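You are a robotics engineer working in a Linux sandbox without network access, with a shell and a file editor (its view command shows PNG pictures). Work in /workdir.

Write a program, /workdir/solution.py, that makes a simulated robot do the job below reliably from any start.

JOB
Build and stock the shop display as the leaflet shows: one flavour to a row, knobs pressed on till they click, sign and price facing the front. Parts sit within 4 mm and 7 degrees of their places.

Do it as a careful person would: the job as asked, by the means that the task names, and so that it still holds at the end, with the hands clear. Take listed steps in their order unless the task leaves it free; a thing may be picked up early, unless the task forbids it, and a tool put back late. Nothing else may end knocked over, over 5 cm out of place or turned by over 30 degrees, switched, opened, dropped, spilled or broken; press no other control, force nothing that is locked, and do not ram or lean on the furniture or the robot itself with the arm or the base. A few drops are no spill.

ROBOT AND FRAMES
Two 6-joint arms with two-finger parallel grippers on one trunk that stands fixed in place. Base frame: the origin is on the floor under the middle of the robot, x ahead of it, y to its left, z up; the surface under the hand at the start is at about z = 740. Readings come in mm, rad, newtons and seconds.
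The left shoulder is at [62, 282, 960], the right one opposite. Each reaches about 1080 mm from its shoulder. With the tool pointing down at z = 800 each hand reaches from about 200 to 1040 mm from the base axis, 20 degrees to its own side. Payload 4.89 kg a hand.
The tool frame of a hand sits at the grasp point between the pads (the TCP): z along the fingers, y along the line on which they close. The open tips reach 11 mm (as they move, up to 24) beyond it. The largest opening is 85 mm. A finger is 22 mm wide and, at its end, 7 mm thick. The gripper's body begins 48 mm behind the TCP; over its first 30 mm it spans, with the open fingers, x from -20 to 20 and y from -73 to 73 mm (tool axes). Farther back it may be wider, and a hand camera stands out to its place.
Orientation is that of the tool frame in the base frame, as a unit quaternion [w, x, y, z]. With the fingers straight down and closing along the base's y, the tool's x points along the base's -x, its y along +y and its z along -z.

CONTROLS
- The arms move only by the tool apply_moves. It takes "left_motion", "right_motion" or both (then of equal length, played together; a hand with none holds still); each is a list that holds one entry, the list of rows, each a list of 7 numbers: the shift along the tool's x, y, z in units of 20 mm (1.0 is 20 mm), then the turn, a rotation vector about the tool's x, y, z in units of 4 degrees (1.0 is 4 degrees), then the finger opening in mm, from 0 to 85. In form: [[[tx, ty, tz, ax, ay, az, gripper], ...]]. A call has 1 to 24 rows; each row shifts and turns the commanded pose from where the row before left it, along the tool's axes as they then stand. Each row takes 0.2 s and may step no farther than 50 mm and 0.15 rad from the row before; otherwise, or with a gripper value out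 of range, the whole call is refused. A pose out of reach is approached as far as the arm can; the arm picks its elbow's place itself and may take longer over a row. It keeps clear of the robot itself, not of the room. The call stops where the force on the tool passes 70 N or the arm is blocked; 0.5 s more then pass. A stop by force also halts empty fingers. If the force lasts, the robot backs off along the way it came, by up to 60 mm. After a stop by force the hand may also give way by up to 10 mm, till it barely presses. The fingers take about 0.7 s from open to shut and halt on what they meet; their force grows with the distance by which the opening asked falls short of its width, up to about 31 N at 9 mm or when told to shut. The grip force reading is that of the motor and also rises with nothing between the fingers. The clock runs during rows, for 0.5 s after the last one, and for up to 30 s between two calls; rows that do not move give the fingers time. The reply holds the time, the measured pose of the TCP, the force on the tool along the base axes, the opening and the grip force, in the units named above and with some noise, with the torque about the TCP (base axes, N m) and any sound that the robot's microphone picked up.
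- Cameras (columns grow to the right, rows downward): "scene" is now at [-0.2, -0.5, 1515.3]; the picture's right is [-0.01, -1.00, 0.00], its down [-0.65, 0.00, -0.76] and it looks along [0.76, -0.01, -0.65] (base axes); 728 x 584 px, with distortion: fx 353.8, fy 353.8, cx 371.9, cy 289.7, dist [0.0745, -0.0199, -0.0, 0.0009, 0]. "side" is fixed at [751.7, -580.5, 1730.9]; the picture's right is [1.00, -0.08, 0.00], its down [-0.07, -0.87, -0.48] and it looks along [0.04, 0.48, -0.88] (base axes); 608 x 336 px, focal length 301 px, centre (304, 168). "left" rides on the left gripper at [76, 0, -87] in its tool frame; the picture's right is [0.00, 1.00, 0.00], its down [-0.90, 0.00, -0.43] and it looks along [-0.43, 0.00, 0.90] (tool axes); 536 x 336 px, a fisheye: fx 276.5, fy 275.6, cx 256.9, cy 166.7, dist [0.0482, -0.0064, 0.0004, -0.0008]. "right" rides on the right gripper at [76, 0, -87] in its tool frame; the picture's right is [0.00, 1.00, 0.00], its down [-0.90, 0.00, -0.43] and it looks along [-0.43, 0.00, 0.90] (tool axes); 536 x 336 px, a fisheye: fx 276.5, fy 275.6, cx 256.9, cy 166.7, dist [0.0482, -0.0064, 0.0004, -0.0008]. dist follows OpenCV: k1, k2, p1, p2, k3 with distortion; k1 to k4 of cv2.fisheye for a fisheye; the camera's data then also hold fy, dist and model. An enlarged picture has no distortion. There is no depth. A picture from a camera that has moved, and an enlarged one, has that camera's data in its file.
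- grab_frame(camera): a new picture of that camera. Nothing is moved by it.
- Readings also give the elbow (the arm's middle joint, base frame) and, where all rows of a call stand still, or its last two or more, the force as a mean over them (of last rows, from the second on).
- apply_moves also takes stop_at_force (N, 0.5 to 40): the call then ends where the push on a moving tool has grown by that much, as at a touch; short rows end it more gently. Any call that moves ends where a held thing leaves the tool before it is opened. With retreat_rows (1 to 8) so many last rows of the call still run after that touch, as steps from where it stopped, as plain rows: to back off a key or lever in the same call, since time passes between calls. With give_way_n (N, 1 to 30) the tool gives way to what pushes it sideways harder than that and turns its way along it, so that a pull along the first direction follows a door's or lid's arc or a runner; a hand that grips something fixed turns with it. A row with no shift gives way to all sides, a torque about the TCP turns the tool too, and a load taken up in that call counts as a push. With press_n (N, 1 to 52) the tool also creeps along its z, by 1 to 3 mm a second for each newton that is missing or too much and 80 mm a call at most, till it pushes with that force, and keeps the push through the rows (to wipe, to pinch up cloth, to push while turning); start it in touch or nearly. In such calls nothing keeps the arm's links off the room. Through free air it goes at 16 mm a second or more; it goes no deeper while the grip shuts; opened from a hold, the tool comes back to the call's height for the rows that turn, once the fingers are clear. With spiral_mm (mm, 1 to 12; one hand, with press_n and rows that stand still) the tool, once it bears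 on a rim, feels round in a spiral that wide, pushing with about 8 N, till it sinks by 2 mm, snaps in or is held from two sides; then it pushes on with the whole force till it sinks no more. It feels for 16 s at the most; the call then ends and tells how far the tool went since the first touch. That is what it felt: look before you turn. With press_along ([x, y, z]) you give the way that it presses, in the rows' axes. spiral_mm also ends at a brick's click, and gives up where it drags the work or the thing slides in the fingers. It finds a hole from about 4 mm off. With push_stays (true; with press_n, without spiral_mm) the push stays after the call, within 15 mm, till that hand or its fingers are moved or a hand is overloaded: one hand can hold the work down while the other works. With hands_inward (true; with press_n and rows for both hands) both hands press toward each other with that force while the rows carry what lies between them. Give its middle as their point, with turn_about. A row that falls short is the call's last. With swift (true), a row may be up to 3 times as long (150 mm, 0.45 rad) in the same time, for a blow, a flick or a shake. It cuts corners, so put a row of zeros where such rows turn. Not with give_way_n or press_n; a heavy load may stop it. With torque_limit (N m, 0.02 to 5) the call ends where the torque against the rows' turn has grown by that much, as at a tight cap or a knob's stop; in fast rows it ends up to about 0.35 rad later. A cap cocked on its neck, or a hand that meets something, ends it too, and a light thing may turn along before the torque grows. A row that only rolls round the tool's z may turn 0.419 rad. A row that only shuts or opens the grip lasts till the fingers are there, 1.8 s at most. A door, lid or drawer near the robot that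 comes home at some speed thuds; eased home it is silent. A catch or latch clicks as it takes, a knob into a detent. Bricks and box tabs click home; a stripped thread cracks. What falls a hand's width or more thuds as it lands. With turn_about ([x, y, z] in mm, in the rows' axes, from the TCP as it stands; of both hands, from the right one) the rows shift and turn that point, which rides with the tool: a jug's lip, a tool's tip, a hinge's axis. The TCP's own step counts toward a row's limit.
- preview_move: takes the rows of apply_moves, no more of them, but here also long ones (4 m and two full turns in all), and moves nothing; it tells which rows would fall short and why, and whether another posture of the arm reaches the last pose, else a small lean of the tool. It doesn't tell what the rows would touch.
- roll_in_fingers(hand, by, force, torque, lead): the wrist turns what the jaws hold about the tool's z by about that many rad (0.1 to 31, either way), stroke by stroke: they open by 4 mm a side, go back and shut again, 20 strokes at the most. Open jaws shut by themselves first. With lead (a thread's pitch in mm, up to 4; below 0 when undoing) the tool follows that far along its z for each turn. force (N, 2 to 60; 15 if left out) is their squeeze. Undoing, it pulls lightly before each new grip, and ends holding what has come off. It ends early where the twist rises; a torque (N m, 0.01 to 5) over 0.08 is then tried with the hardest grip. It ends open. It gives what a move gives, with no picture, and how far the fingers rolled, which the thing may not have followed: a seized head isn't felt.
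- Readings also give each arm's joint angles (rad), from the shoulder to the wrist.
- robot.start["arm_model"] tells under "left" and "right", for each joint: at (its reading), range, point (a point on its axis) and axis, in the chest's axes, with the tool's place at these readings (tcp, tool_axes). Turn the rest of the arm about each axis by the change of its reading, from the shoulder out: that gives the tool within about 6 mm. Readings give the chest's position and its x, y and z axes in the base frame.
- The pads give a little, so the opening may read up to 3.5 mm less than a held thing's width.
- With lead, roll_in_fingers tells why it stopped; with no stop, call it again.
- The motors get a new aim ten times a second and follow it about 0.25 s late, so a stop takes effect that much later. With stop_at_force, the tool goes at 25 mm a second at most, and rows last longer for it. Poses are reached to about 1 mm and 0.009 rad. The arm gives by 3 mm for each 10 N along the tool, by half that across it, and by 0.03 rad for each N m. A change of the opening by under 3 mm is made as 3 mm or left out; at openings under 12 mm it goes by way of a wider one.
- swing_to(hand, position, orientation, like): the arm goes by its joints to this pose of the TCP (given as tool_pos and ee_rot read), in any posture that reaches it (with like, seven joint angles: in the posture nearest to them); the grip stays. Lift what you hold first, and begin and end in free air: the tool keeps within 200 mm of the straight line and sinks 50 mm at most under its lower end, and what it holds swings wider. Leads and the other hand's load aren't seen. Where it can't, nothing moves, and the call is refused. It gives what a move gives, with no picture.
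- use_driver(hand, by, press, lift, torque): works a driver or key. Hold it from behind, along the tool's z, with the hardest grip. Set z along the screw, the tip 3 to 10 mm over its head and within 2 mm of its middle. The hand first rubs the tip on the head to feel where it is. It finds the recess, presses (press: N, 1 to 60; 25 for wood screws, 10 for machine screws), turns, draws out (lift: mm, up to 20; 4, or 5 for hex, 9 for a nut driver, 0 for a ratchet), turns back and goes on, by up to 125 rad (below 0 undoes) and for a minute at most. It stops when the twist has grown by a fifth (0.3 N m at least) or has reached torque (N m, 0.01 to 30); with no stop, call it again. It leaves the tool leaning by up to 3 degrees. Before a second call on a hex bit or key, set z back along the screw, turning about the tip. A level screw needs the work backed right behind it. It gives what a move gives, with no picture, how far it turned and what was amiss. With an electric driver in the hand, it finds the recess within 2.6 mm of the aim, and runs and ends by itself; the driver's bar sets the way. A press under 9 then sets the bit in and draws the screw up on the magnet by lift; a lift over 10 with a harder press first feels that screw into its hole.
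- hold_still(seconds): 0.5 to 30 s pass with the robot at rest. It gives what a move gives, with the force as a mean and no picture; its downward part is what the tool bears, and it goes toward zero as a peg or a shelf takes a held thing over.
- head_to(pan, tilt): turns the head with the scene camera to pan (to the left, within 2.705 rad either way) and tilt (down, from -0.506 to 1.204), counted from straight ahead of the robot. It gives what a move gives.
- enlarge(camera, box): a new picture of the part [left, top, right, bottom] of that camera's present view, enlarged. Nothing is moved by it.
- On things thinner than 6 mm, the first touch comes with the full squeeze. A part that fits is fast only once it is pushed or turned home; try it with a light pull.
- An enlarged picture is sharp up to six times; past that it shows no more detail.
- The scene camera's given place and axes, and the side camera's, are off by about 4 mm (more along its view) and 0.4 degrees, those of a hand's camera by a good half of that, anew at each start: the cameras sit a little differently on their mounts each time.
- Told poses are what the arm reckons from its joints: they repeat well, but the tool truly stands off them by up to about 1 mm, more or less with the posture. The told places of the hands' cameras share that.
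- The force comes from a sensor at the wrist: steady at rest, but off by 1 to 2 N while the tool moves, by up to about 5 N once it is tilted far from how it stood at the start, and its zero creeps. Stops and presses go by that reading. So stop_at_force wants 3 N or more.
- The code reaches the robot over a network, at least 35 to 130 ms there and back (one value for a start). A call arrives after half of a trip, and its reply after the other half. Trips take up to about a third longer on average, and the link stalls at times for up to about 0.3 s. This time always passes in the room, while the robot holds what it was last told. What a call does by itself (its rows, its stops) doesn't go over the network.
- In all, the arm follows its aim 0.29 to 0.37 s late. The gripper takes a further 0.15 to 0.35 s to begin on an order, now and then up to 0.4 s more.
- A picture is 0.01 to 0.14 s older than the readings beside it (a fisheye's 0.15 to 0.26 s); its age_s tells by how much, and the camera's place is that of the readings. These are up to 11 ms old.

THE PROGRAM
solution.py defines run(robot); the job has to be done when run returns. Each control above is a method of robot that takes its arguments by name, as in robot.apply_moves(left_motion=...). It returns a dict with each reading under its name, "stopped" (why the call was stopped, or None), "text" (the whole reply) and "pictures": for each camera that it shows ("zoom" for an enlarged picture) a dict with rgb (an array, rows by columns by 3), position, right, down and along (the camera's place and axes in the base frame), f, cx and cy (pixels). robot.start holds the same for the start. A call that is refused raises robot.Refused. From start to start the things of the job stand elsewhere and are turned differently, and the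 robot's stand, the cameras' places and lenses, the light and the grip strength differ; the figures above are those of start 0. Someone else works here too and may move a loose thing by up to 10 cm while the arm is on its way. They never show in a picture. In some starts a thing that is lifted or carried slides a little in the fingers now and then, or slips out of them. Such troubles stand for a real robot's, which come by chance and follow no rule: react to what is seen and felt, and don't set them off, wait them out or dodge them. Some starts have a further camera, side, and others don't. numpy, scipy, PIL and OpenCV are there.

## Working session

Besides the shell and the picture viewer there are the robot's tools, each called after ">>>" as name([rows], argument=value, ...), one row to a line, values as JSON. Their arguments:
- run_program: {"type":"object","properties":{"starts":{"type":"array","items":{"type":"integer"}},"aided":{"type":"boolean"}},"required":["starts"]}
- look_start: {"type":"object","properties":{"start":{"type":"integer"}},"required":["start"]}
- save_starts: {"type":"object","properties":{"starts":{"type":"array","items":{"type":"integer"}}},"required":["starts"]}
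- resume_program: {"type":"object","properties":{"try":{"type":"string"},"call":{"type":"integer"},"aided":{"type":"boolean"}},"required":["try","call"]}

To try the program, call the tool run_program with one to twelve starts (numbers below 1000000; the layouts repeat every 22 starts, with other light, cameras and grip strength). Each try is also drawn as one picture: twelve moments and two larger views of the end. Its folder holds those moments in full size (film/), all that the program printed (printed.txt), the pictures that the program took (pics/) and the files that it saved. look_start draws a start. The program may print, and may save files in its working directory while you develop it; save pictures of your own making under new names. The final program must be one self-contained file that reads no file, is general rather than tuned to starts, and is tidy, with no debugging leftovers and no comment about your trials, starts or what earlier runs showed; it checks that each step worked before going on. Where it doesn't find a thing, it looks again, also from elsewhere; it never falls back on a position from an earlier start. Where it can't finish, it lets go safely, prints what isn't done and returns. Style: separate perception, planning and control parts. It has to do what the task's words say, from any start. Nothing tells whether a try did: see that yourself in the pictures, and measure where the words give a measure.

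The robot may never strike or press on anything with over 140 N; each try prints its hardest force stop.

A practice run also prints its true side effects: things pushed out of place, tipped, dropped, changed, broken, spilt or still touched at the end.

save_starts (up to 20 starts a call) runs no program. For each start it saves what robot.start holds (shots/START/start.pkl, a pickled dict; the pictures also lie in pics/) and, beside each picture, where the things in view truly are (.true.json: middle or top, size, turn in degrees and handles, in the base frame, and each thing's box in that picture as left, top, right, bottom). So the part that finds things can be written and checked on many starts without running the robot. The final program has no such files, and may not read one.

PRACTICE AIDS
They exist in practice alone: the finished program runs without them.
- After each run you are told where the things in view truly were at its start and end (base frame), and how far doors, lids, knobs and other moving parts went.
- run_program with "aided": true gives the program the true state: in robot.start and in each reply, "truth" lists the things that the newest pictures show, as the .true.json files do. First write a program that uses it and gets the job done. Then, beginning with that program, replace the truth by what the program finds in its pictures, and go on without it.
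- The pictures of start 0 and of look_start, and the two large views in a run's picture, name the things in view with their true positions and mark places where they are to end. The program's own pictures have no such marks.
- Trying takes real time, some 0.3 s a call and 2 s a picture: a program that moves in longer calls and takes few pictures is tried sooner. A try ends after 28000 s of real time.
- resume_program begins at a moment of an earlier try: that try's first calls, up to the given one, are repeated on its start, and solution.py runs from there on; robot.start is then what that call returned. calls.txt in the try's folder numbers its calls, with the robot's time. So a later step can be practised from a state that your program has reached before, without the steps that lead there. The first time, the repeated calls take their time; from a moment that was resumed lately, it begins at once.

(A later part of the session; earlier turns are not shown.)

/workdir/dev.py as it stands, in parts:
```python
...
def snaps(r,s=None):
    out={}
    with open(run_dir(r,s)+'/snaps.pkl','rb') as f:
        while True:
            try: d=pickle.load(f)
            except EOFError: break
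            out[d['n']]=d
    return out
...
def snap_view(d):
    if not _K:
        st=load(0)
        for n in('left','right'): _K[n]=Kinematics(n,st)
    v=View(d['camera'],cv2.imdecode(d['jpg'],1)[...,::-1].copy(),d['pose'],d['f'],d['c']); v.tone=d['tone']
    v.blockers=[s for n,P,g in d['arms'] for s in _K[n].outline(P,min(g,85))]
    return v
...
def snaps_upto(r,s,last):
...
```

>>> run_program(starts=[231,225,236,237,238,239,240,241,242,243,244,245])

```text
start 231: the program ran to its end; ended at 1003 s after 504 calls; force stops 0; side effects: none; picture: runs/025_start231/film.png
truly, at the start (base frame, mm): display base middle [879.0, -45.0, 756.0], turned -88.0 degrees; short post middle [884.0, -257.0, 764.0], turned 164.0 degrees; short post middle [836.0, -269.0, 764.0], turned -101.0 degrees; display shelf middle [666.0, -459.0, 746.0], turned -94.0 degrees; tall post middle [889.0, -394.0, 781.0], turned -74.0 degrees; tall post middle [862.0, -340.0, 781.0], turned -64.0 degrees; display shelf middle [770.0, -374.0, 746.0], turned -91.0 degrees; header sign middle [969.0, -334.0, 797.0], turned -102.0 degrees; price block middle [694.0, 35.0, 756.0], turned -31.0 degrees; spiral cracker tub middle [879.0, 470.0, 766.0], turned -65.0 degrees; spiral cracker tub middle [646.0, 434.0, 766.0], turned -9.0 degrees; spiral cracker tub middle [981.0, 206.0, 766.0], turned 90.0 degrees; macaroni tub middle [911.0, 143.0, 766.0], turned 89.0 degrees; macaroni tub middle [848.0, 241.0, 766.0], turned 71.0 degrees; macaroni tub middle [752.0, 426.0, 766.0], turned -23.0 degrees; cheese stick tub middle [1020.0, 332.0, 766.0], turned 141.0 degrees
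truly, at the end (base frame, mm): display base middle [739.0, -29.0, 756.0], turned -88.0 degrees; short post middle [758.0, -147.0, 784.0], turned 176.0 degrees; short post middle [751.0, 90.0, 784.0], turned -71.0 degrees; display shelf middle [821.0, -26.0, 826.0], turned 92.0 degrees; tall post middle [823.0, -145.0, 801.0], turned -52.0 degrees; tall post middle [817.0, 91.0, 801.0], turned -23.0 degrees; display shelf middle [755.0, -28.0, 792.0], turned 91.0 degrees; header sign middle [820.0, -26.0, 889.0], turned -89.0 degrees; price block middle [642.0, -32.0, 768.0], turned -88.0 degrees; spiral cracker tub middle [687.0, 38.0, 778.0], turned -104.0 degrees; spiral cracker tub middle [688.0, -30.0, 778.0], turned 13.0 degrees; spiral cracker tub middle [689.0, -98.0, 778.0], turned 91.0 degrees; macaroni tub middle [757.0, -96.0, 816.0], turned 91.0 degrees; macaroni tub middle [755.0, -27.0, 816.0], turned 111.0 degrees; macaroni tub middle [753.0, 39.0, 816.0], turned -61.0 degrees; cheese stick tub middle [818.0, 43.0, 850.0], turned 93.0 degrees
The display is built and stocked.

start 225: the program ran to its end; ended at 1783 s after 881 calls; force stops 0; side effects: none; picture: runs/025_start225/film.png
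truly, at the start (base frame, mm): display base middle [877.0, -135.0, 756.0], turned -94.0 degrees; short post middle [626.0, -331.0, 764.0], turned -163.0 degrees; short post middle [871.0, -377.0, 764.0], turned -157.0 degrees; display shelf middle [687.0, -489.0, 746.0], turned -90.0 degrees; tall post middle [870.0, -451.0, 781.0], turned -164.0 degrees; tall post middle [785.0, -695.0, 781.0], turned 10.0 degrees; display shelf middle [771.0, -461.0, 746.0], turned -91.0 degrees; header sign middle [1037.0, -457.0, 797.0], turned -85.0 degrees; price block middle [659.0, -158.0, 756.0], turned -168.0 degrees; spiral cracker tub middle [973.0, 117.0, 766.0], turned 38.0 degrees; spiral cracker tub middle [657.0, 366.0, 766.0], turned -127.0 degrees; spiral cracker tub middle [819.0, 65.0, 766.0], turned -127.0 degrees; macaroni tub middle [855.0, 217.0, 766.0], turned 75.0 degrees; macaroni tub middle [683.0, 133.0, 766.0], turned -58.0 degrees; macaroni tub middle [664.0, 257.0, 766.0], turned 134.0 degrees; cheese stick tub middle [708.0, 19.0, 766.0], turned -88.0 degrees
truly, at the end (base frame, mm): display base middle [741.0, -106.0, 756.0], turned -95.0 degrees; short post middle [747.0, -225.0, 784.0], turned 74.0 degrees; short post middle [765.0, 11.0, 784.0], turned -179.0 degrees; display shelf middle [822.0, -112.0, 826.0], turned 85.0 degrees; tall post middle [831.0, 5.0, 801.0], turned -89.0 degrees; tall post middle [812.0, -230.0, 801.0], turned 49.0 degrees; display shelf middle [756.0, -107.0, 792.0], turned 86.0 degrees; header sign middle [822.0, -112.0, 889.0], turned -95.0 degrees; price block middle [644.0, -98.0, 768.0], turned -94.0 degrees; spiral cracker tub middle [683.0, -170.0, 778.0], turned 44.0 degrees; spiral cracker tub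 middle [695.0, -34.0, 778.0], turned -169.0 degrees; spiral cracker tub middle [689.0, -102.0, 778.0], turned -40.0 degrees; macaroni tub middle [755.0, -106.0, 816.0], turned 47.0 degrees; macaroni tub middle [751.0, -175.0, 816.0], turned -61.0 degrees; macaroni tub middle [760.0, -39.0, 816.0], turned 91.0 degrees; cheese stick tub middle [822.0, -113.0, 850.0], turned -61.0 degrees
The display is built and stocked.

start 236: the program ran to its end; ended at 1135 s after 598 calls; force stops 0; side effects: none; picture: runs/025_start236/film.png
truly, at the start (base frame, mm): display base middle [861.0, -41.0, 756.0], turned -91.0 degrees; short post middle [709.0, -154.0, 764.0], turned 163.0 degrees; short post middle [1054.0, -282.0, 764.0], turned 50.0 degrees; display shelf middle [683.0, -343.0, 746.0], turned -91.0 degrees; tall post middle [886.0, -390.0, 781.0], turned -47.0 degrees; tall post middle [879.0, -462.0, 781.0], turned 106.0 degrees; display shelf middle [789.0, -397.0, 746.0], turned -101.0 degrees; header sign middle [954.0, -331.0, 797.0], turned -99.0 degrees; price block middle [627.0, 58.0, 756.0], turned -113.0 degrees; spiral cracker tub middle [808.0, 266.0, 766.0], turned -16.0 degrees; spiral cracker tub middle [1039.0, 376.0, 766.0], turned 164.0 degrees; spiral cracker tub middle [954.0, 240.0, 766.0], turned 35.0 degrees; macaroni tub middle [906.0, 365.0, 766.0], turned 112.0 degrees; macaroni tub middle [718.0, 257.0, 766.0], turned -83.0 degrees; macaroni tub middle [730.0, 151.0, 766.0], turned 64.0 degrees; cheese stick tub middle [830.0, 152.0, 766.0], turned 48.0 degrees
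truly, at the end (base frame, mm): display base middle [772.0, -56.0, 756.0], turned -91.0 degrees; short post middle [788.0, 62.0, 784.0], turned -176.0 degrees; short post middle [785.0, -174.0, 784.0], turned 50.0 degrees; display shelf middle [786.0, -56.0, 792.0], turned 89.0 degrees; tall post middle [854.0, 61.0, 801.0], turned -18.0 degrees; tall post middle [851.0, -175.0, 801.0], turned 125.0 degrees; display shelf middle [853.0, -58.0, 826.0], turned -91.0 degrees; header sign middle [852.0, -57.0, 889.0], turned -91.0 degrees; price block middle [675.0, -56.0, 768.0], turned -90.0 degrees; spiral cracker tub middle [719.0, -124.0, 778.0], turned -27.0 degrees; spiral cracker tub middle [721.0, 13.0, 778.0], turned 136.0 degrees; spiral cracker tub middle [720.0, -55.0, 778.0], turned 5.0 degrees; macaroni tub middle [786.0, 12.0, 816.0], turned 61.0 degrees; macaroni tub middle [786.0, -56.0, 816.0], turned -53.0 degrees; macaroni tub middle [784.0, -123.0, 816.0], turned 53.0 degrees; cheese stick tub middle [852.0, -126.0, 850.0], turned 7.0 degrees
The display is built and stocked.

start 237: the program ran to its end; ended at 1065 s after 555 calls; force stops 0; side effects: none; picture: runs/025_start237/film.png
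truly, at the start (base frame, mm): display base middle [827.0, 0.0, 756.0], turned -94.0 degrees; short post middle [603.0, -280.0, 764.0], turned -115.0 degrees; short post middle [903.0, -527.0, 764.0], turned -21.0 degrees; display shelf middle [671.0, -293.0, 746.0], turned -91.0 degrees; tall post middle [1080.0, -223.0, 781.0], turned -13.0 degrees; tall post middle [814.0, -228.0, 781.0], turned 30.0 degrees; display shelf middle [797.0, -414.0, 746.0], turned 78.0 degrees; header sign middle [943.0, -294.0, 797.0], turned -94.0 degrees; price block middle [649.0, 47.0, 756.0], turned -153.0 degrees; spiral cracker tub middle [814.0, 337.0, 766.0], turned -118.0 degrees; spiral cracker tub middle [926.0, 522.0, 766.0], turned -40.0 degrees; spiral cracker tub middle [683.0, 252.0, 766.0], turned -27.0 degrees; macaroni tub middle [671.0, 493.0, 766.0], turned -109.0 degrees; macaroni tub middle [778.0, 213.0, 766.0], turned -101.0 degrees; macaroni tub middle [635.0, 162.0, 766.0], turned 3.0 degrees; cheese stick tub middle [1063.0, 320.0, 766.0], turned 23.0 degrees
truly, at the end (base frame, mm): display base middle [739.0, 1.0, 756.0], turned -93.0 degrees; short post middle [761.0, 118.0, 784.0], turned -88.0 degrees; short post middle [748.0, -117.0, 784.0], turned 16.0 degrees; display shelf middle [754.0, 1.0, 792.0], turned 87.0 degrees; tall post middle [814.0, -121.0, 801.0], turned 81.0 degrees; tall post middle [827.0, 115.0, 801.0], turned 58.0 degrees; display shelf middle [821.0, -4.0, 826.0], turned 87.0 degrees; header sign middle [820.0, -3.0, 889.0], turned -93.0 degrees; price block middle [642.0, 7.0, 768.0], turned -93.0 degrees; spiral cracker tub middle [688.0, 3.0, 778.0], turned -90.0 degrees; spiral cracker tub middle [692.0, 72.0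, 778.0], turned -94.0 degrees; spiral cracker tub middle [684.0, -64.0, 778.0], turned -38.0 degrees; macaroni tub middle [757.0, 69.0, 816.0], turned -170.0 degrees; macaroni tub middle [751.0, -67.0, 816.0], turned -104.0 degrees; macaroni tub middle [754.0, 1.0, 816.0], turned -31.0 degrees; cheese stick tub middle [823.0, 65.0, 850.0], turned -39.0 degrees
The display is built and stocked.

start 238: the program ran to its end; ended at 1116 s after 570 calls; force stops 0; side effects: none; picture: runs/025_start238/film.png
truly, at the start (base frame, mm): display base middle [870.0, -118.0, 756.0], turned -90.0 degrees; short post middle [1006.0, -389.0, 764.0], turned 140.0 degrees; short post middle [887.0, -414.0, 764.0], turned -29.0 degrees; display shelf middle [667.0, -448.0, 746.0], turned -83.0 degrees; tall post middle [720.0, -187.0, 781.0], turned -15.0 degrees; tall post middle [854.0, -297.0, 781.0], turned 1.0 degrees; display shelf middle [761.0, -450.0, 746.0], turned -89.0 degrees; header sign middle [950.0, -405.0, 797.0], turned -90.0 degrees; price block middle [756.0, 80.0, 756.0], turned -23.0 degrees; spiral cracker tub middle [1035.0, 193.0, 766.0], turned -178.0 degrees; spiral cracker tub middle [698.0, 390.0, 766.0], turned 16.0 degrees; spiral cracker tub middle [703.0, 188.0, 766.0], turned 168.0 degrees; macaroni tub middle [912.0, 356.0, 766.0], turned 45.0 degrees; macaroni tub middle [839.0, 192.0, 766.0], turned -25.0 degrees; macaroni tub middle [781.0, 278.0, 766.0], turned 13.0 degrees; cheese stick tub middle [948.0, 82.0, 766.0], turned -98.0 degrees
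truly, at the end (base frame, mm): display base middle [752.0, -90.0, 756.0], turned -90.0 degrees; short post middle [767.0, -209.0, 784.0], turned 162.0 degrees; short post middle [768.0, 28.0, 784.0], turned 31.0 degrees; display shelf middle [832.0, -90.0, 826.0], turned 90.0 degrees; tall post middle [832.0, -209.0, 801.0], turned -16.0 degrees; tall post middle [833.0, 27.0, 801.0], turned 31.0 degrees; display shelf middle [768.0, -90.0, 792.0], turned 90.0 degrees; header sign middle [832.0, -91.0, 889.0], turned -90.0 degrees; price block middle [655.0, -89.0, 768.0], turned -90.0 degrees; spiral cracker tub middle [700.0, -89.0, 778.0], turned 161.0 degrees; spiral cracker tub middle [700.0, -22.0, 778.0], turned 36.0 degrees; spiral cracker tub middle [700.0, -158.0, 778.0], turned 167.0 degrees; macaroni tub middle [767.0, -21.0, 816.0], turned 14.0 degrees; macaroni tub middle [766.0, -157.0, 816.0], turned -35.0 degrees; macaroni tub middle [767.0, -90.0, 816.0], turned 42.0 degrees; cheese stick tub middle [831.0, -158.0, 850.0], turned -119.0 degrees
The display is built and stocked.

start 239: the program crashed; ended at 2604 s after 1208 calls; force stops 0; side effects: none; picture: runs/025_start239/film.png
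truly, at the start (base frame, mm): display base middle [842.0, -148.0, 756.0], turned -84.0 degrees; short post middle [1021.0, -493.0, 764.0], turned -157.0 degrees; short post middle [891.0, -588.0, 764.0], turned 92.0 degrees; display shelf middle [675.0, -471.0, 746.0], turned -101.0 degrees; tall post middle [894.0, -389.0, 781.0], turned -14.0 degrees; tall post middle [1083.0, -510.0, 781.0], turned -103.0 degrees; display shelf middle [792.0, -572.0, 746.0], turned 91.0 degrees; header sign middle [952.0, -443.0, 797.0], turned -90.0 degrees; price block middle [810.0, 200.0, 756.0], turned 63.0 degrees; spiral cracker tub middle [895.0, 163.0, 766.0], turned 127.0 degrees; spiral cracker tub middle [750.0, 90.0, 766.0], turned -71.0 degrees; spiral cracker tub middle [657.0, -87.0, 766.0], turned 114.0 degrees; macaroni tub middle [718.0, 312.0, 766.0], turned -64.0 degrees; macaroni tub middle [700.0, 225.0, 766.0], turned 6.0 degrees; macaroni tub middle [863.0, 375.0, 766.0], turned 163.0 degrees; cheese stick tub middle [983.0, 89.0, 766.0], turned 120.0 degrees
truly, at the end (base frame, mm): display base middle [754.0, -91.0, 756.0], turned -85.0 degrees; short post middle [780.0, -207.0, 784.0], turned -164.0 degrees; short post middle [758.0, 28.0, 784.0], turned 105.0 degrees; display shelf middle [769.0, -90.0, 792.0], turned 95.0 degrees; tall post middle [823.0, 34.0, 801.0], turned 21.0 degrees; tall post middle [846.0, -201.0, 801.0], turned 13.0 degrees; display shelf middle [835.0, -83.0, 826.0], turned -85.0 degrees; header sign middle [835.0, -83.0, 889.0], turned -85.0 degrees; price block middle [901.0, -345.0, 747.0], turned 24.0 degrees; spiral cracker tub middle [702.0, -96.0, 778.0], turned 171.0 degrees; spiral cracker tub middle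 [709.0, -164.0, 778.0], turned -27.0 degrees; spiral cracker tub middle [697.0, -28.0, 778.0], turned 66.0 degrees; macaroni tub middle [768.0, -90.0, 816.0], turned -89.0 degrees; macaroni tub middle [775.0, -158.0, 816.0], turned 1.0 degrees; macaroni tub middle [762.0, -22.0, 816.0], turned 118.0 degrees; cheese stick tub middle [840.0, -151.0, 850.0], turned 105.0 degrees
watchdog

start 240: the program ran to its end; ended at 1027 s after 530 calls; force stops 0; side effects: none; picture: runs/025_start240/film.png
truly, at the start (base frame, mm): display base middle [848.0, -76.0, 756.0], turned -97.0 degrees; short post middle [856.0, -275.0, 764.0], turned 58.0 degrees; short post middle [992.0, -389.0, 764.0], turned 53.0 degrees; display shelf middle [659.0, -436.0, 746.0], turned -101.0 degrees; tall post middle [1049.0, -366.0, 781.0], turned 82.0 degrees; tall post middle [770.0, -283.0, 781.0], turned 81.0 degrees; display shelf middle [836.0, -484.0, 746.0], turned 83.0 degrees; header sign middle [926.0, -444.0, 797.0], turned -93.0 degrees; price block middle [654.0, -19.0, 756.0], turned 63.0 degrees; spiral cracker tub middle [853.0, 118.0, 766.0], turned -14.0 degrees; spiral cracker tub middle [738.0, 119.0, 766.0], turned 98.0 degrees; spiral cracker tub middle [794.0, 229.0, 766.0], turned 106.0 degrees; macaroni tub middle [660.0, 394.0, 766.0], turned -55.0 degrees; macaroni tub middle [715.0, 296.0, 766.0], turned -72.0 degrees; macaroni tub middle [774.0, 417.0, 766.0], turned -118.0 degrees; cheese stick tub middle [989.0, 252.0, 766.0], turned 46.0 degrees
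truly, at the end (base frame, mm): display base middle [761.0, -75.0, 756.0], turned -96.0 degrees; short post middle [789.0, 41.0, 784.0], turned 93.0 degrees; short post middle [763.0, -193.0, 784.0], turned 76.0 degrees; display shelf middle [776.0, -76.0, 792.0], turned 83.0 degrees; tall post middle [829.0, -200.0, 801.0], turned 125.0 degrees; tall post middle [854.0, 35.0, 801.0], turned 104.0 degrees; display shelf middle [843.0, -82.0, 826.0], turned -96.0 degrees; header sign middle [841.0, -83.0, 889.0], turned -96.0 degrees; price block middle [664.0, -64.0, 768.0], turned -96.0 degrees; spiral cracker tub middle [710.0, -69.0, 778.0], turned -1.0 degrees; spiral cracker tub middle [702.0, -137.0, 778.0], turned 71.0 degrees; spiral cracker tub middle [717.0, -2.0, 778.0], turned 70.0 degrees; macaroni tub middle [775.0, -76.0, 816.0], turned -41.0 degrees; macaroni tub middle [767.0, -143.0, 816.0], turned -98.0 degrees; macaroni tub middle [784.0, -8.0, 816.0], turned -104.0 degrees; cheese stick tub middle [849.0, -13.0, 850.0], turned -20.0 degrees
The display is built and stocked.

start 241: the program crashed; ended at 48 s after 19 calls; force stops 0; side effects: none; picture: runs/025_start241/film.png
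truly, at the start (base frame, mm): display base middle [863.0, -3.0, 756.0], turned -94.0 degrees; short post middle [859.0, -388.0, 764.0], turned 19.0 degrees; short post middle [976.0, -463.0, 764.0], turned -35.0 degrees; display shelf middle [674.0, -320.0, 746.0], turned -97.0 degrees; tall post middle [1068.0, -292.0, 781.0], turned 156.0 degrees; tall post middle [886.0, -214.0, 781.0], turned 100.0 degrees; display shelf middle [781.0, -322.0, 746.0], turned -89.0 degrees; header sign middle [949.0, -298.0, 797.0], turned -99.0 degrees; price block middle [677.0, 57.0, 756.0], turned -4.0 degrees; spiral cracker tub middle [846.0, 187.0, 766.0], turned 101.0 degrees; spiral cracker tub middle [907.0, 346.0, 766.0], turned 127.0 degrees; spiral cracker tub middle [761.0, 192.0, 766.0], turned -164.0 degrees; macaroni tub middle [1045.0, 387.0, 766.0], turned -40.0 degrees; macaroni tub middle [731.0, 503.0, 766.0], turned 100.0 degrees; macaroni tub middle [693.0, 386.0, 766.0], turned 1.0 degrees; cheese stick tub middle [812.0, 274.0, 766.0], turned -19.0 degrees
truly, at the end (base frame, mm): display base middle [863.0, -3.0, 756.0], turned -94.0 degrees; short post middle [859.0, -388.0, 764.0], turned 19.0 degrees; short post middle [976.0, -463.0, 764.0], turned -35.0 degrees; display shelf middle [674.0, -320.0, 746.0], turned -97.0 degrees; tall post middle [1068.0, -292.0, 781.0], turned 156.0 degrees; tall post middle [886.0, -214.0, 781.0], turned 100.0 degrees; display shelf middle [781.0, -322.0, 746.0], turned -89.0 degrees; header sign middle [949.0, -298.0, 797.0], turned -99.0 degrees; price block middle [677.0, 57.0, 756.0], turned -4.0 degrees; spiral cracker tub middle [846.0, 187.0, 766.0], turned 101.0 degrees; spiral cracker tub middle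 [907.0, 346.0, 766.0], turned 127.0 degrees; spiral cracker tub middle [761.0, 192.0, 766.0], turned -164.0 degrees; macaroni tub middle [1045.0, 387.0, 766.0], turned -40.0 degrees; macaroni tub middle [731.0, 503.0, 766.0], turned 100.0 degrees; macaroni tub middle [693.0, 386.0, 766.0], turned 1.0 degrees; cheese stick tub middle [812.0, 274.0, 766.0], turned -19.0 degrees
CRASH   File "solution.py", line 596, in chances |     relative = (self.features - self.tone) / COLOUR_SPREAD |                 ~~~~~~~~~~~~~~^~~~~~~~~~~ | TypeError: unsupported operand type(s) for -: 'float' and 'NoneType'

start 242: the program ran to its end; ended at 1474 s after 659 calls; force stops 0; side effects: none; picture: runs/025_start242/film.png
truly, at the start (base frame, mm): display base middle [860.0, -65.0, 756.0], turned -93.0 degrees; short post middle [609.0, -262.0, 764.0], turned -99.0 degrees; short post middle [1018.0, -171.0, 764.0], turned -148.0 degrees; display shelf middle [680.0, -355.0, 746.0], turned -89.0 degrees; tall post middle [869.0, -440.0, 781.0], turned 147.0 degrees; tall post middle [891.0, -366.0, 781.0], turned -108.0 degrees; display shelf middle [776.0, -361.0, 746.0], turned -86.0 degrees; header sign middle [947.0, -375.0, 797.0], turned -92.0 degrees; price block middle [669.0, -16.0, 756.0], turned 70.0 degrees; spiral cracker tub middle [888.0, 437.0, 766.0], turned 31.0 degrees; spiral cracker tub middle [613.0, 275.0, 766.0], turned 61.0 degrees; spiral cracker tub middle [831.0, 184.0, 766.0], turned 97.0 degrees; macaroni tub middle [792.0, 319.0, 766.0], turned -37.0 degrees; macaroni tub middle [713.0, 450.0, 766.0], turned 62.0 degrees; macaroni tub middle [970.0, 218.0, 766.0], turned -119.0 degrees; cheese stick tub middle [959.0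, 129.0, 766.0], turned 70.0 degrees
truly, at the end (base frame, mm): display base middle [761.0, -68.0, 756.0], turned -93.0 degrees; short post middle [769.0, -187.0, 784.0], turned -93.0 degrees; short post middle [783.0, 49.0, 784.0], turned -132.0 degrees; display shelf middle [777.0, -69.0, 792.0], turned 87.0 degrees; tall post middle [835.0, -190.0, 801.0], turned 164.0 degrees; tall post middle [849.0, 49.0, 802.0], turned -72.0 degrees; display shelf middle [843.0, -34.0, 816.0], turned 86.0 degrees; header sign middle [947.0, -375.0, 797.0], turned -92.0 degrees; price block middle [747.0, -563.0, 756.0], turned -6.0 degrees; spiral cracker tub middle [888.0, 437.0, 766.0], turned 31.0 degrees; spiral cracker tub middle [613.0, 275.0, 766.0], turned 61.0 degrees; spiral cracker tub middle [831.0, 184.0, 766.0], turned 97.0 degrees; macaroni tub middle [792.0, 319.0, 766.0], turned -37.0 degrees; macaroni tub middle [713.0, 450.0, 766.0], turned 62.0 degrees; macaroni tub middle [970.0, 218.0, 766.0], turned -119.0 degrees; cheese stick tub middle [959.0, 129.0, 766.0], turned 70.0 degrees
Not done: top shelf not in its place, left knob not in its place, right knob not in its place, right yellow tub not in its place, middle yellow tub not in its place, left yellow tub not in its place, right red tub not in its place, middle red tub not in its place, left red tub not in its place, right brown tub not in its place, middle brown tub not in its place, left brown tub not in its place, price block not in its place, header sign not in its place (last trouble: no shelf is to be found)

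start 243: the program ran to its end; ended at 967 s after 525 calls; force stops 0; side effects: none; picture: runs/025_start243/film.png
truly, at the start (base frame, mm): display base middle [825.0, -140.0, 756.0], turned -91.0 degrees; short post middle [1036.0, -349.0, 764.0], turned 151.0 degrees; short post middle [766.0, -686.0, 764.0], turned 56.0 degrees; display shelf middle [660.0, -562.0, 746.0], turned -87.0 degrees; tall post middle [840.0, -367.0, 781.0], turned 38.0 degrees; tall post middle [834.0, -427.0, 781.0], turned -142.0 degrees; display shelf middle [760.0, -461.0, 746.0], turned -87.0 degrees; header sign middle [956.0, -445.0, 797.0], turned -79.0 degrees; price block middle [628.0, 192.0, 756.0], turned 91.0 degrees; spiral cracker tub middle [956.0, 346.0, 766.0], turned 104.0 degrees; spiral cracker tub middle [714.0, 245.0, 766.0], turned -111.0 degrees; spiral cracker tub middle [900.0, 210.0, 766.0], turned 159.0 degrees; macaroni tub middle [995.0, -3.0, 766.0], turned 92.0 degrees; macaroni tub middle [737.0, 63.0, 766.0], turned -27.0 degrees; macaroni tub middle [657.0, -104.0, 766.0], turned -53.0 degrees; cheese stick tub middle [994.0, 257.0, 766.0], turned 72.0 degrees
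truly, at the end (base frame, mm): display base middle [766.0, -111.0, 756.0], turned -92.0 degrees; short post middle [779.0, -230.0, 784.0], turned -154.0 degrees; short post middle [784.0, 7.0, 784.0], turned 102.0 degrees; display shelf middle [848.0, -113.0, 826.0], turned 88.0 degrees; tall post middle [851.0, 5.0, 801.0], turned 96.0 degrees; tall post middle [844.0, -231.0, 801.0], turned -124.0 degrees; display shelf middle [781.0, -111.0, 792.0], turned 89.0 degrees; header sign middle [847.0, -113.0, 889.0], turned -91.0 degrees; price block middle [669.0, -109.0, 768.0], turned -91.0 degrees; spiral cracker tub middle [716.0, -41.0, 778.0], turned 72.0 degrees; spiral cracker tub middle [714.0, -178.0, 778.0], turned -125.0 degrees; spiral cracker tub middle [715.0, -110.0, 778.0], turned -163.0 degrees; macaroni tub middle [780.0, -110.0, 816.0], turned 80.0 degrees; macaroni tub middle [780.0, -178.0, 816.0], turned -68.0 degrees; macaroni tub middle [781.0, -43.0, 816.0], turned -43.0 degrees; cheese stick tub middle [849.0, -112.0, 850.0], turned 10.0 degrees
The display is built and stocked.

start 244: the program ran to its end; ended at 1897 s after 965 calls; force stops 0; side effects: none; picture: runs/025_start244/film.png
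truly, at the start (base frame, mm): display base middle [840.0, -150.0, 756.0], turned -90.0 degrees; short post middle [832.0, -339.0, 764.0], turned -147.0 degrees; short post middle [1085.0, -369.0, 764.0], turned -118.0 degrees; display shelf middle [679.0, -480.0, 746.0], turned -91.0 degrees; tall post middle [882.0, -396.0, 781.0], turned -79.0 degrees; tall post middle [600.0, -411.0, 781.0], turned 80.0 degrees; display shelf middle [817.0, -586.0, 746.0], turned -113.0 degrees; header sign middle [950.0, -461.0, 797.0], turned -84.0 degrees; price block middle [678.0, -134.0, 756.0], turned -85.0 degrees; spiral cracker tub middle [933.0, 58.0, 766.0], turned -47.0 degrees; spiral cracker tub middle [940.0, 150.0, 766.0], turned -56.0 degrees; spiral cracker tub middle [668.0, -34.0, 766.0], turned 158.0 degrees; macaroni tub middle [794.0, 239.0, 766.0], turned 89.0 degrees; macaroni tub middle [701.0, 357.0, 766.0], turned 77.0 degrees; macaroni tub middle [901.0, 284.0, 766.0], turned 45.0 degrees; cheese stick tub middle [672.0, 78.0, 766.0], turned 164.0 degrees
truly, at the end (base frame, mm): display base middle [731.0, -135.0, 756.0], turned -91.0 degrees; short post middle [749.0, -17.0, 784.0], turned -100.0 degrees; short post middle [745.0, -254.0, 784.0], turned -140.0 degrees; display shelf middle [747.0, -135.0, 792.0], turned 89.0 degrees; tall post middle [814.0, -18.0, 801.0], turned -55.0 degrees; tall post middle [810.0, -254.0, 801.0], turned 89.0 degrees; display shelf middle [812.0, -136.0, 826.0], turned -91.0 degrees; header sign middle [812.0, -137.0, 889.0], turned -91.0 degrees; price block middle [718.0, -337.0, 747.0], turned -90.0 degrees; spiral cracker tub middle [680.0, -135.0, 778.0], turned -8.0 degrees; spiral cracker tub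 middle [681.0, -66.0, 778.0], turned -76.0 degrees; spiral cracker tub middle [678.0, -202.0, 778.0], turned 140.0 degrees; macaroni tub middle [745.0, -203.0, 816.0], turned 68.0 degrees; macaroni tub middle [748.0, -67.0, 816.0], turned 34.0 degrees; macaroni tub middle [747.0, -134.0, 816.0], turned 13.0 degrees; cheese stick tub middle [813.0, -137.0, 850.0], turned -177.0 degrees
Not done: price block not in its place (last trouble: the price block slipped in the fingers)

start 245: the program ran to its end; ended at 1110 s after 570 calls; force stops 0; side effects: none; picture: runs/025_start245/film.png
truly, at the start (base frame, mm): display base middle [865.0, -125.0, 756.0], turned 1.0 degrees; short post middle [913.0, -344.0, 764.0], turned -27.0 degrees; short post middle [815.0, -667.0, 764.0], turned -49.0 degrees; display shelf middle [670.0, -530.0, 746.0], turned -97.0 degrees; tall post middle [852.0, -392.0, 781.0], turned 100.0 degrees; tall post middle [914.0, -535.0, 781.0], turned 58.0 degrees; display shelf middle [775.0, -455.0, 746.0], turned -91.0 degrees; header sign middle [985.0, -492.0, 797.0], turned -95.0 degrees; price block middle [663.0, -81.0, 756.0], turned -160.0 degrees; spiral cracker tub middle [735.0, 155.0, 766.0], turned 15.0 degrees; spiral cracker tub middle [920.0, 171.0, 766.0], turned -92.0 degrees; spiral cracker tub middle [746.0, 266.0, 766.0], turned 102.0 degrees; macaroni tub middle [975.0, 353.0, 766.0], turned -16.0 degrees; macaroni tub middle [1020.0, 230.0, 766.0], turned 24.0 degrees; macaroni tub middle [755.0, 52.0, 766.0], turned -39.0 degrees; cheese stick tub middle [930.0, 59.0, 766.0], turned -59.0 degrees
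truly, at the end (base frame, mm): display base middle [742.0, -125.0, 756.0], turned -81.0 degrees; short post middle [738.0, -7.0, 784.0], turned -9.0 degrees; short post middle [776.0, -239.0, 784.0], turned -20.0 degrees; display shelf middle [823.0, -112.0, 826.0], turned 99.0 degrees; tall post middle [803.0, 4.0, 801.0], turned 128.0 degrees; tall post middle [841.0, -228.0, 801.0], turned 67.0 degrees; display shelf middle [757.0, -123.0, 792.0], turned 100.0 degrees; header sign middle [822.0, -112.0, 889.0], turned -81.0 degrees; price block middle [647.0, -140.0, 768.0], turned -81.0 degrees; spiral cracker tub middle [703.0, -200.0, 778.0], turned -5.0 degrees; spiral cracker tub middle [691.0, -134.0, 778.0], turned -41.0 degrees; spiral cracker tub middle [680.0, -66.0, 778.0], turned 82.0 degrees; macaroni tub middle [746.0, -57.0, 816.0], turned 23.0 degrees; macaroni tub middle [756.0, -122.0, 816.0], turned -7.0 degrees; macaroni tub middle [768.0, -190.0, 816.0], turned -70.0 degrees; cheese stick tub middle [833.0, -178.0, 850.0], turned -89.0 degrees
The display is built and stocked.
```

```bash
cd /workdir && tail -25 runs/025_start241/log.txt | cut -c1-150; cat ev.py; python3 ev.py 025 244 800 70 | cut -c1-150
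```

```text
                         ~~~~~~~~^^^^^^^^^^^^^^^^^^^^^^^^^^^^^^^^^^^^^^^^^^^^^^^^^
  File "solution.py", line 24, in first_of
    return next(filter(None, options), None)
  File "solution.py", line 1152, in <genexpr>
    if not (from_hand := first_of(sight_base(view, region) for view in hand_views)):
                                  ~~~~~~~~~~^^^^^^^^^^^^^^
  File "solution.py", line 1088, in sight_base
    match = Matcher(view, BASE, view.outline(view.blockers, 3.0)).search(region)
            ~~~~~~~^^^^^^^^^^^^^^^^^^^^^^^^^^^^^^^^^^^^^^^^^^^^^^
  File "solution.py", line 746, in __init__
    votes = [np.where(unknown, 0, 2 * view.chance(colours, 0.35) - 1) for colours in palettes_of(kind)]
                                      ~~~~~~~~~~~^^^^^^^^^^^^^^^
  File "solution.py", line 611, in chance
    return (sum(self.chances[colour] for colour in colours)
            ~~~^^^^^^^^^^^^^^^^^^^^^^^^^^^^^^^^^^^^^^^^^^^^
  File "solution.py", line 611, in <genexpr>
    return (sum(self.chances[colour] for colour in colours)
                ^^^^^^^^^^^^
    val = self.func(instance)
  File "solution.py", line 596, in chances
    relative = (self.features - self.tone) / COLOUR_SPREAD
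                ~~~~~~~~~~~~~~^~~~~~~~~~~
TypeError: unsupported operand type(s) for -: 'float' and 'NoneType'

# ev.py RUN START [from] [count]: short story of a try
import sys,re,glob
d=glob.glob('/workdir/runs/%03d_start%s'%(int(sys.argv[1]),sys.argv[2]))[0]; out=[]
t0=float(sys.argv[3]) if len(sys.argv)>3 else 0
for l in open(d+'/log.txt'):
    if not l[:1].isdigit() or float(l.split()[0])<t0: continue
    l=l.strip(); m=None
    if m:=re.match(r'(\d+) plan tidy False (\w+) \w* ?(left|right) \S+ \[.* (\S+)\] \[.* (\S+)\] \[',l): out.append('%s tidy %s %s>%s'%(m[1],m[2],m[4],m[5]))
    elif m:=re.match(r'(\d+) plan (.*) False (.*?) (left|right) \d',l): out.append('%s aside %s'%(m[1],m[3]))
    elif m:=re.match(r'(\d+) plan (.*) True',l): out.append('%s >%s'%(m[1],m[2]))
    elif m:=re.match(r'(\d+) INJECTED (.*)',l): out.append('%s DROP %s'%(m[1],re.sub(r'\.\d|,','',m[2])))
    elif m:=re.match(r'(\d+) identified (.*)',l): out.append('id '+re.sub(r'(\d\d)\.\d','\\1',m[2]))
    elif 'TROUBLE' in l and 'slipped' not in l or 'CRASH' in l: out.append(re.sub(r'TROUBLE |the ','',l)[:70].replace(' ',' !',1))
    elif 'slipped' in l and not (out and 'DROP' in out[-1]): out.append(l.split()[0]+' SLIP')
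print('; '.join(out[:int(sys.argv[4]) if len(sys.argv)>4 else 50]))
801 >middle red tub; 838 >left red tub; 876 >right brown tub; 915 >middle brown tub; 961 >left brown tub; 1000 >price block; 1041 >header sign; 1105 t
```

```bash
cd /workdir && python3 ev.py 025 239 0 400 | grep -v " plan .* True" | cut -c1-140 | head -70
```

```text
id short post up 1.00 [1020 -494 764]; id price block up 1.00 [810 198 756]; 110 !brown tub is not where it was; 194 >left tall post; 228 >r
```

```bash
cd /workdir && python3 ev.py 025 244 1000 70; echo; python3 ev.py 025 239 0 110; echo; python3 ev.py 025 242 0 60; echo;  python3 ev.py 025 225 0 90
```

```text
1000 >price block; 1041 >header sign; 1105 tidy price -1.0>0.0; id price block up -0.00 [757 -469 747]; 1160 tidy price -0.0>1.0; id price block up 1.00 [785 -469 756]; 1213 >price block; 1265 tidy price -1.0>0.0; id price block up -0.00 [757 -469 747]; 1320 tidy price -0.0>1.0; id price block up 1.00 [785 -469 756]; 1371 >price block; 1428 tidy price -1.0>0.0; id price block up -0.00 [757 -469 747]; 1484 tidy price -0.0>1.0; id price block up 1.00 [784 -470 756]; 1537 >price block; 1597 tidy price -1.0>0.0; id price block up -0.00 [757 -469 747]; 1652 tidy price -0.0>1.0; id price block up 1.00 [785 -469 756]; 1704 >price block; 1760 tidy price -1.0>0.0; id price block up -0.00 [757 -469 747]; 1815 tidy price -0.0>1.0; id price block up 1.00 [785 -469 756]; 1867 >price block; 1888 SLIP

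id short post up 1.00 [1020 -494 764]; id price block up 1.00 [810 198 756]; 110 !brown tub is not where it was; 194 >left tall post; 228 >right tall post; 282 >left short post; 301 SLIP; id short post up 0.00 [739 -335 752]; 323 tidy short 0.0>1.0; id short post up 1.00 [782 -290 764]; 368 >left short post; 383 SLIP; id short post up 1.00 [779 -289 764]; 405 >left short post; 437 aside header sign; 473 >right short post; 508 >middle shelf; 550 >top shelf; 595 >left knob; 648 >right knob; 692 >right yellow tub; 740 >middle yellow tub; 785 >left yellow tub; 828 >right red tub; 872 >middle red tub; 917 >left red tub; 956 >right brown tub; 992 >middle brown tub; 1026 >left brown tub; 1050 SLIP; id brown tub up 1.00 [879 -460 766]; 1072 >left brown tub; 1110 >price block; 1135 SLIP; id price block up -0.00 [818 193 747]; 1158 tidy price -0.0>1.0; id price block up 1.00 [811 198 756]; 1212 >price block; 1252 >header sign; 1318 tidy price -1.0>-1.0; id price block up 1.00 [838 -347 756]; 1365 >price block; 1424 tidy price -1.0>-1.0; 1458 SLIP; id price block up 1.00 [867 -345 756]; 1481 >price block; 1539 tidy price -1.0>-1.0; id price block up 1.00 [838 -348 756]; 1587 >price block; 1649 tidy price -1.0>-1.0; id price block up 1.00 [838 -346 756]; 1694 >price block; 1757 tidy price -1.0>-1.0; id price block up 1.00 [839 -347 756]; 1803 >price block; 1863 tidy price -1.0>-1.0; id price block up 1.00 [839 -347 756]; 1910 >price block; 1929 SLIP; id None [890 -344 754]; id None [657 -100 768]; id None [1169 47 754]; id None [922 -324 754]; id None [1161 -347 754]; id None [794 -78 850]; id None [724 -126 770]; id None [1067 -305 782]; 2134 !no hand gets near enough to look; id None [657 -100 768]; 2239 !no hand gets near enough to look; id None [657 -100 768]; 2342 !no hand gets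 near enough to look; id None [657 -100 768]; 2446 !no hand gets near enough to look; id None [657 -100 768]; id None [676 -99 814]; 2563 !no hand gets near enough to look; id None [657 -100 768]

id price block up 1.00 [668 -16 756]; 186 >left tall post; 223 >right tall post; 256 >left short post; 292 >right short post; 326 >middle shelf; 331 !shelf is not where it was; 331 >middle shelf; 362 !shelf is not seen in fingers; 392 >middle shelf; 436 >top shelf; 462 !shelf is not seen in fingers; 485 >top shelf; 546 !top shelf is not seen in its place; id None [935 -16 754]; id None [842 -72 825]; id None [854 35 850]; id None [1146 -90 754]; id None [904 25 754]; id None [894 -49 754]; id None [809 -36 806]; id None [1039 -111 754]; id None [1167 305 754]; 772 !no shelf is to be found; id None [936 -16 754]; id None [732 -145 790]; id None [842 -72 825]; id None [854 35 850]; id None [1146 -91 754]; id None [904 27 754]; id None [893 -49 754]; id None [809 -34 806]; id None [1038 -112 754]; id None [1166 305 754]; 1012 !no shelf is to be found; id None [936 -16 754]; id None [732 -139 790]; id None [842 -72 825]; id None [854 35 850]; id None [1146 -90 754]; id None [904 23 754]; id None [893 -50 754]; id None [809 -34 806]; id None [1039 -111 754]; id None [1169 306 754]; 1252 !no shelf is to be found; id None [936 -16 754]; id None [842 -72 825]; id None [854 36 850]; id None [1145 -90 754]; id None [904 24 754]; id None [894 -49 754]; id None [810 -33 806]; id None [1169 305 754]; 1468 !no shelf is to be found

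id price block up 1.00 [660 -157 756]; 173 SLIP; id knob up -0.93 [848 -280 753]; 197 tidy knob -0.9>-1.0; id knob up -1.00 [686 -50 750]; 250 tidy knob -1.0>-1.0; id knob up -1.00 [686 -50 750]; 299 tidy knob -1.0>-1.0; id knob up -1.00 [686 -50 750]; 347 tidy knob -1.0>-1.0; id knob up -1.00 [687 -50 750]; 395 tidy knob -1.0>-1.0; id knob up -1.00 [686 -51 750]; 443 tidy knob -1.0>0.0; id knob up 0.00 [688 -50 751]; 495 tidy knob 0.0>1.0; id knob up 1.00 [690 -49 750]; 630 >left tall post; 662 >right tall post; 700 >left short post; 719 SLIP; id short post up 0.00 [795 5.1 772]; 746 tidy brown 1.0>1.0; 793 tidy knob 1.0>1.0; 827 >left short post; 882 !no way to get at short post; id short post up 0.00 [795 4.6 772]; 909 tidy knob 1.0>1.0; 943 tidy short 0.0>0.0; id short post up 0.00 [771 87 752]; 1012 tidy short 0.0>1.0; id short post up 1.00 [771 103 764]; 1061 >right short post; 1114 >middle shelf; 1158 >top shelf; 1200 >left knob; 1245 >right knob; 1290 >right yellow tub; 1329 >middle yellow tub; 1371 >left yellow tub; 1418 >right red tub; 1465 >middle red tub; 1504 >left red tub; 1540 >right brown tub; 1580 >middle brown tub; 1624 >left brown tub; 1665 >price block; 1713 >header sign
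```

```bash
cd /workdir && python3 - <<'E'
from dev import *
import PIL.Image as I
d='runs/025_start241/'
import os; print(os.listdir(d), os.listdir(d+'pics')[:20])
S=snaps(25,241); ims=[]
for k in sorted(S):
    v=snap_view(S[k]); f=v.features[::3,::3].reshape(-1,3)
    print(k,S[k]['camera'],S[k]['tone'],np.median(f,0))
    if k in sorted(S)[1:2]+sorted(S)[3:4]+sorted(S)[6:7]: ims.append(cv2.resize(v.rgb,(500,450)))
I.fromarray(np.hstack(ims)).save('pics/m.png')
E
```

```text
['log.txt', 'film', 'calls.txt', 'moves.txt', 'solution.py', 'snaps.pkl', 'printed.txt', 'pics', 'film.png'] ['011_zoom.png', '004_zoom.png', '022_zoom.json', '000_scene.png', '005_zoom.png', '000_left.json', '000_left.png', '022_zoom.png', '000_scene.json', '011_zoom.json', '014_zoom.json', '009_zoom.png', '025_zoom.json', '000_right.png', '014_zoom.png', '020_zoom.png', '020_zoom.json', '006_zoom.json', '006_zoom.png', '004_zoom.json']
3 scene [-0.15714625  0.03043417  5.8919764 ] [ 0.02061401 -0.13001588  6.0044613 ]
4 scene [-0.15490408  0.02907354  5.9167314 ] [ 0.01365711 -0.10693412  5.9269676 ]
5 scene [-0.1539751   0.02731582  5.9835515 ] [ 0.02063626 -0.11869778  5.9745636 ]
7 left None [ 0.21297199 -0.24593359  5.762507  ]
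9 left None [ 0.21372943 -0.23979883  5.7780604 ]
11 left None [ 0.21317197 -0.23531805  5.785677  ]
15 right [-0.1506109   0.02593514  5.869499  ] [ 0.02071449 -0.11012442  5.8988614 ]
17 right [-0.14807749  0.02437038  5.896045  ] [ 0.02116627 -0.11284443  5.9179335 ]
19 right [-0.1488447   0.02390253  5.84485   ] [ 0.01756001 -0.11631727  5.8569098 ]
```

View /workdir/pics/m.png

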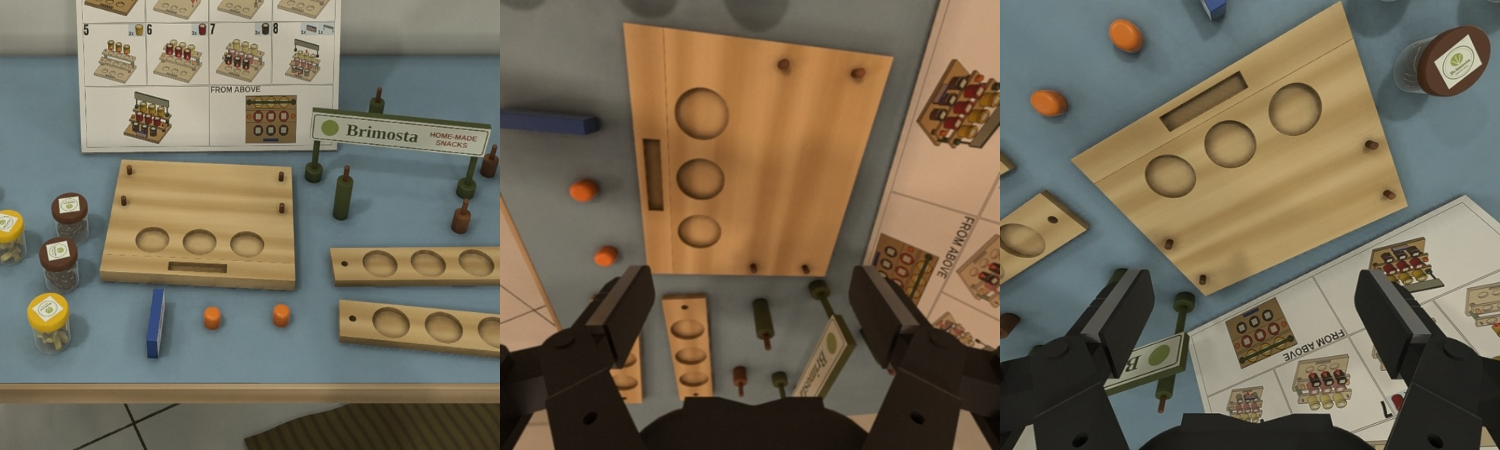

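```bash
cd /workdir && cat > exp/tones.py <<'E'
from dev import *
rows=[]
for d in sorted(glob.glob('runs/02[2345]_*')):
    r,s=int(d[5:8]),int(d.split('start')[1])
    S=snaps_upto(r,s,400)
    for cam in('scene','left','right'):
        T=np.array([x['tone'] for x in S.values() if x['camera']==cam and x['tone'] is not None])
        if len(T): rows.append((s,cam,np.median(T,0),np.ptp(T,axis=0)))
M=np.array([r[2] for r in rows]); P=np.array([r[3] for r in rows])
np.set_printoptions(precision=2,suppress=True)
print(len(rows),'pct',np.percentile(M,[0,2,10,50,90,98,100],axis=0).T,'ptp',np.percentile(P,[50,90,100],axis=0).T,sep='\n')
for i in np.argsort(-np.abs(M[:,:2]-np.median(M[:,:2],0)).sum(1))[:12]: print(rows[i])
E
python3 exp/tones.py; ls shots | wc -l; ls shots/0 shots/0/pics
```

```text
129
pct
[[-0.24 -0.2  -0.18 -0.14 -0.1  -0.08 -0.07]
 [-0.01 -0.    0.02  0.06  0.09  0.11  0.15]
 [ 5.72  5.75  5.83  5.97  6.13  6.25  6.29]]
ptp
[[0.01 0.02 0.16]
 [0.01 0.02 0.12]
 [0.28 0.43 0.56]]
(220, 'right', array([-0.24,  0.15,  5.97], dtype=float32), array([0.16, 0.12, 0.38], dtype=float32))
(208, 'right', array([-0.07, -0.01,  5.94], dtype=float32), array([0.  , 0.01, 0.28], dtype=float32))
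(242, 'scene', array([-0.22,  0.1 ,  5.86], dtype=float32), array([0.01, 0.01, 0.13], dtype=float32))
(215, 'right', array([-0.2 ,  0.12,  5.89], dtype=float32), array([0.01, 0.01, 0.37], dtype=float32))
(208, 'scene', array([-0.09,  0.  ,  5.94], dtype=float32), array([0.01, 0.02, 0.15], dtype=float32))
(212, 'right', array([-0.08,  0.01,  5.76], dtype=float32), array([0.01, 0.01, 0.26], dtype=float32))
(224, 'scene', array([-0.09,  0.  ,  5.94], dtype=float32), array([0.02, 0.01, 0.12], dtype=float32))
(220, 'scene', array([-0.2 ,  0.1 ,  5.87], dtype=float32), array([0.01, 0.01, 0.15], dtype=float32))
(231, 'left', array([-0.09,  0.02,  6.11], dtype=float32), array([0.02, 0.01, 0.44], dtype=float32))
(218, 'scene', array([-0.08,  0.03,  6.03], dtype=float32), array([0.01, 0.02, 0.07], dtype=float32))
(224, 'left', array([-0.09,  0.02,  5.82], dtype=float32), array([0.01, 0.01, 0.35], dtype=float32))
(240, 'right', array([-0.19,  0.11,  6.15], dtype=float32), array([0.01, 0.01, 0.49], dtype=float32))
22
shots/0:
pics
start.pkl

shots/0/pics:
000_left.json
000_left.png
000_left.true.json
000_right.json
000_right.png
000_right.true.json
000_scene.json
000_scene.png
000_scene.true.json
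000_side.json
000_side.png
000_side.true.json
```

>>> save_starts(starts=[500,501,502,503,504,505,506,507,508,509,510,511,512,513,514,515,516,517,518,519])

```text
shots/500: start.pkl, pics/000_scene.true.json, pics/000_right.true.json, pics/000_left.true.json, pics/000_side.true.json
shots/501: start.pkl, pics/000_scene.true.json, pics/000_right.true.json, pics/000_left.true.json, pics/000_side.true.json
shots/502: start.pkl, pics/000_scene.true.json, pics/000_right.true.json, pics/000_left.true.json, pics/000_side.true.json
shots/503: start.pkl, pics/000_scene.true.json, pics/000_right.true.json, pics/000_left.true.json, pics/000_side.true.json
shots/504: start.pkl, pics/000_scene.true.json, pics/000_right.true.json, pics/000_left.true.json, pics/000_side.true.json
shots/505: start.pkl, pics/000_scene.true.json, pics/000_right.true.json, pics/000_left.true.json, pics/000_side.true.json
shots/506: start.pkl, pics/000_scene.true.json, pics/000_right.true.json, pics/000_left.true.json, pics/000_side.true.json
shots/507: start.pkl, pics/000_scene.true.json, pics/000_right.true.json, pics/000_left.true.json, pics/000_side.true.json
shots/508: start.pkl, pics/000_scene.true.json, pics/000_right.true.json, pics/000_left.true.json, pics/000_side.true.json
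shots/509: start.pkl, pics/000_scene.true.json, pics/000_right.true.json, pics/000_left.true.json, pics/000_side.true.json
shots/510: start.pkl, pics/000_scene.true.json, pics/000_right.true.json, pics/000_left.true.json, pics/000_side.true.json
shots/511: start.pkl, pics/000_scene.true.json, pics/000_right.true.json, pics/000_left.true.json, pics/000_side.true.json
shots/512: start.pkl, pics/000_scene.true.json, pics/000_right.true.json, pics/000_left.true.json, pics/000_side.true.json
shots/513: start.pkl, pics/000_scene.true.json, pics/000_right.true.json, pics/000_left.true.json, pics/000_side.true.json
shots/514: start.pkl, pics/000_scene.true.json, pics/000_right.true.json, pics/000_left.true.json, pics/000_side.true.json
shots/515: start.pkl, pics/000_scene.true.json, pics/000_right.true.json, pics/000_left.true.json, pics/000_side.true.json
shots/516: start.pkl, pics/000_scene.true.json, pics/000_right.true.json, pics/000_left.true.json, pics/000_side.true.json
shots/517: start.pkl, pics/000_scene.true.json, pics/000_right.true.json, pics/000_left.true.json, pics/000_side.true.json
shots/518: start.pkl, pics/000_scene.true.json, pics/000_right.true.json, pics/000_left.true.json, pics/000_side.true.json
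shots/519: start.pkl, pics/000_scene.true.json, pics/000_right.true.json, pics/000_left.true.json, pics/000_side.true.json
```

```bash
cd /workdir && python3 - <<'E'
import glob,cv2,numpy as np
fs=sorted(glob.glob('runs/02[2345]_*/pics/000_left.png'))[:24]+sorted(glob.glob('runs/02[2345]_*/pics/000_right.png'))[24:48]
ims=[cv2.resize(cv2.imread(f),(214,134)) for f in fs]
while len(ims)%8: ims.append(ims[0]*0)
cv2.imwrite('pics/m.png',np.vstack([np.hstack(ims[i:i+8]) for i in range(0,len(ims),8)]))
E
```

```text
(no output)
```

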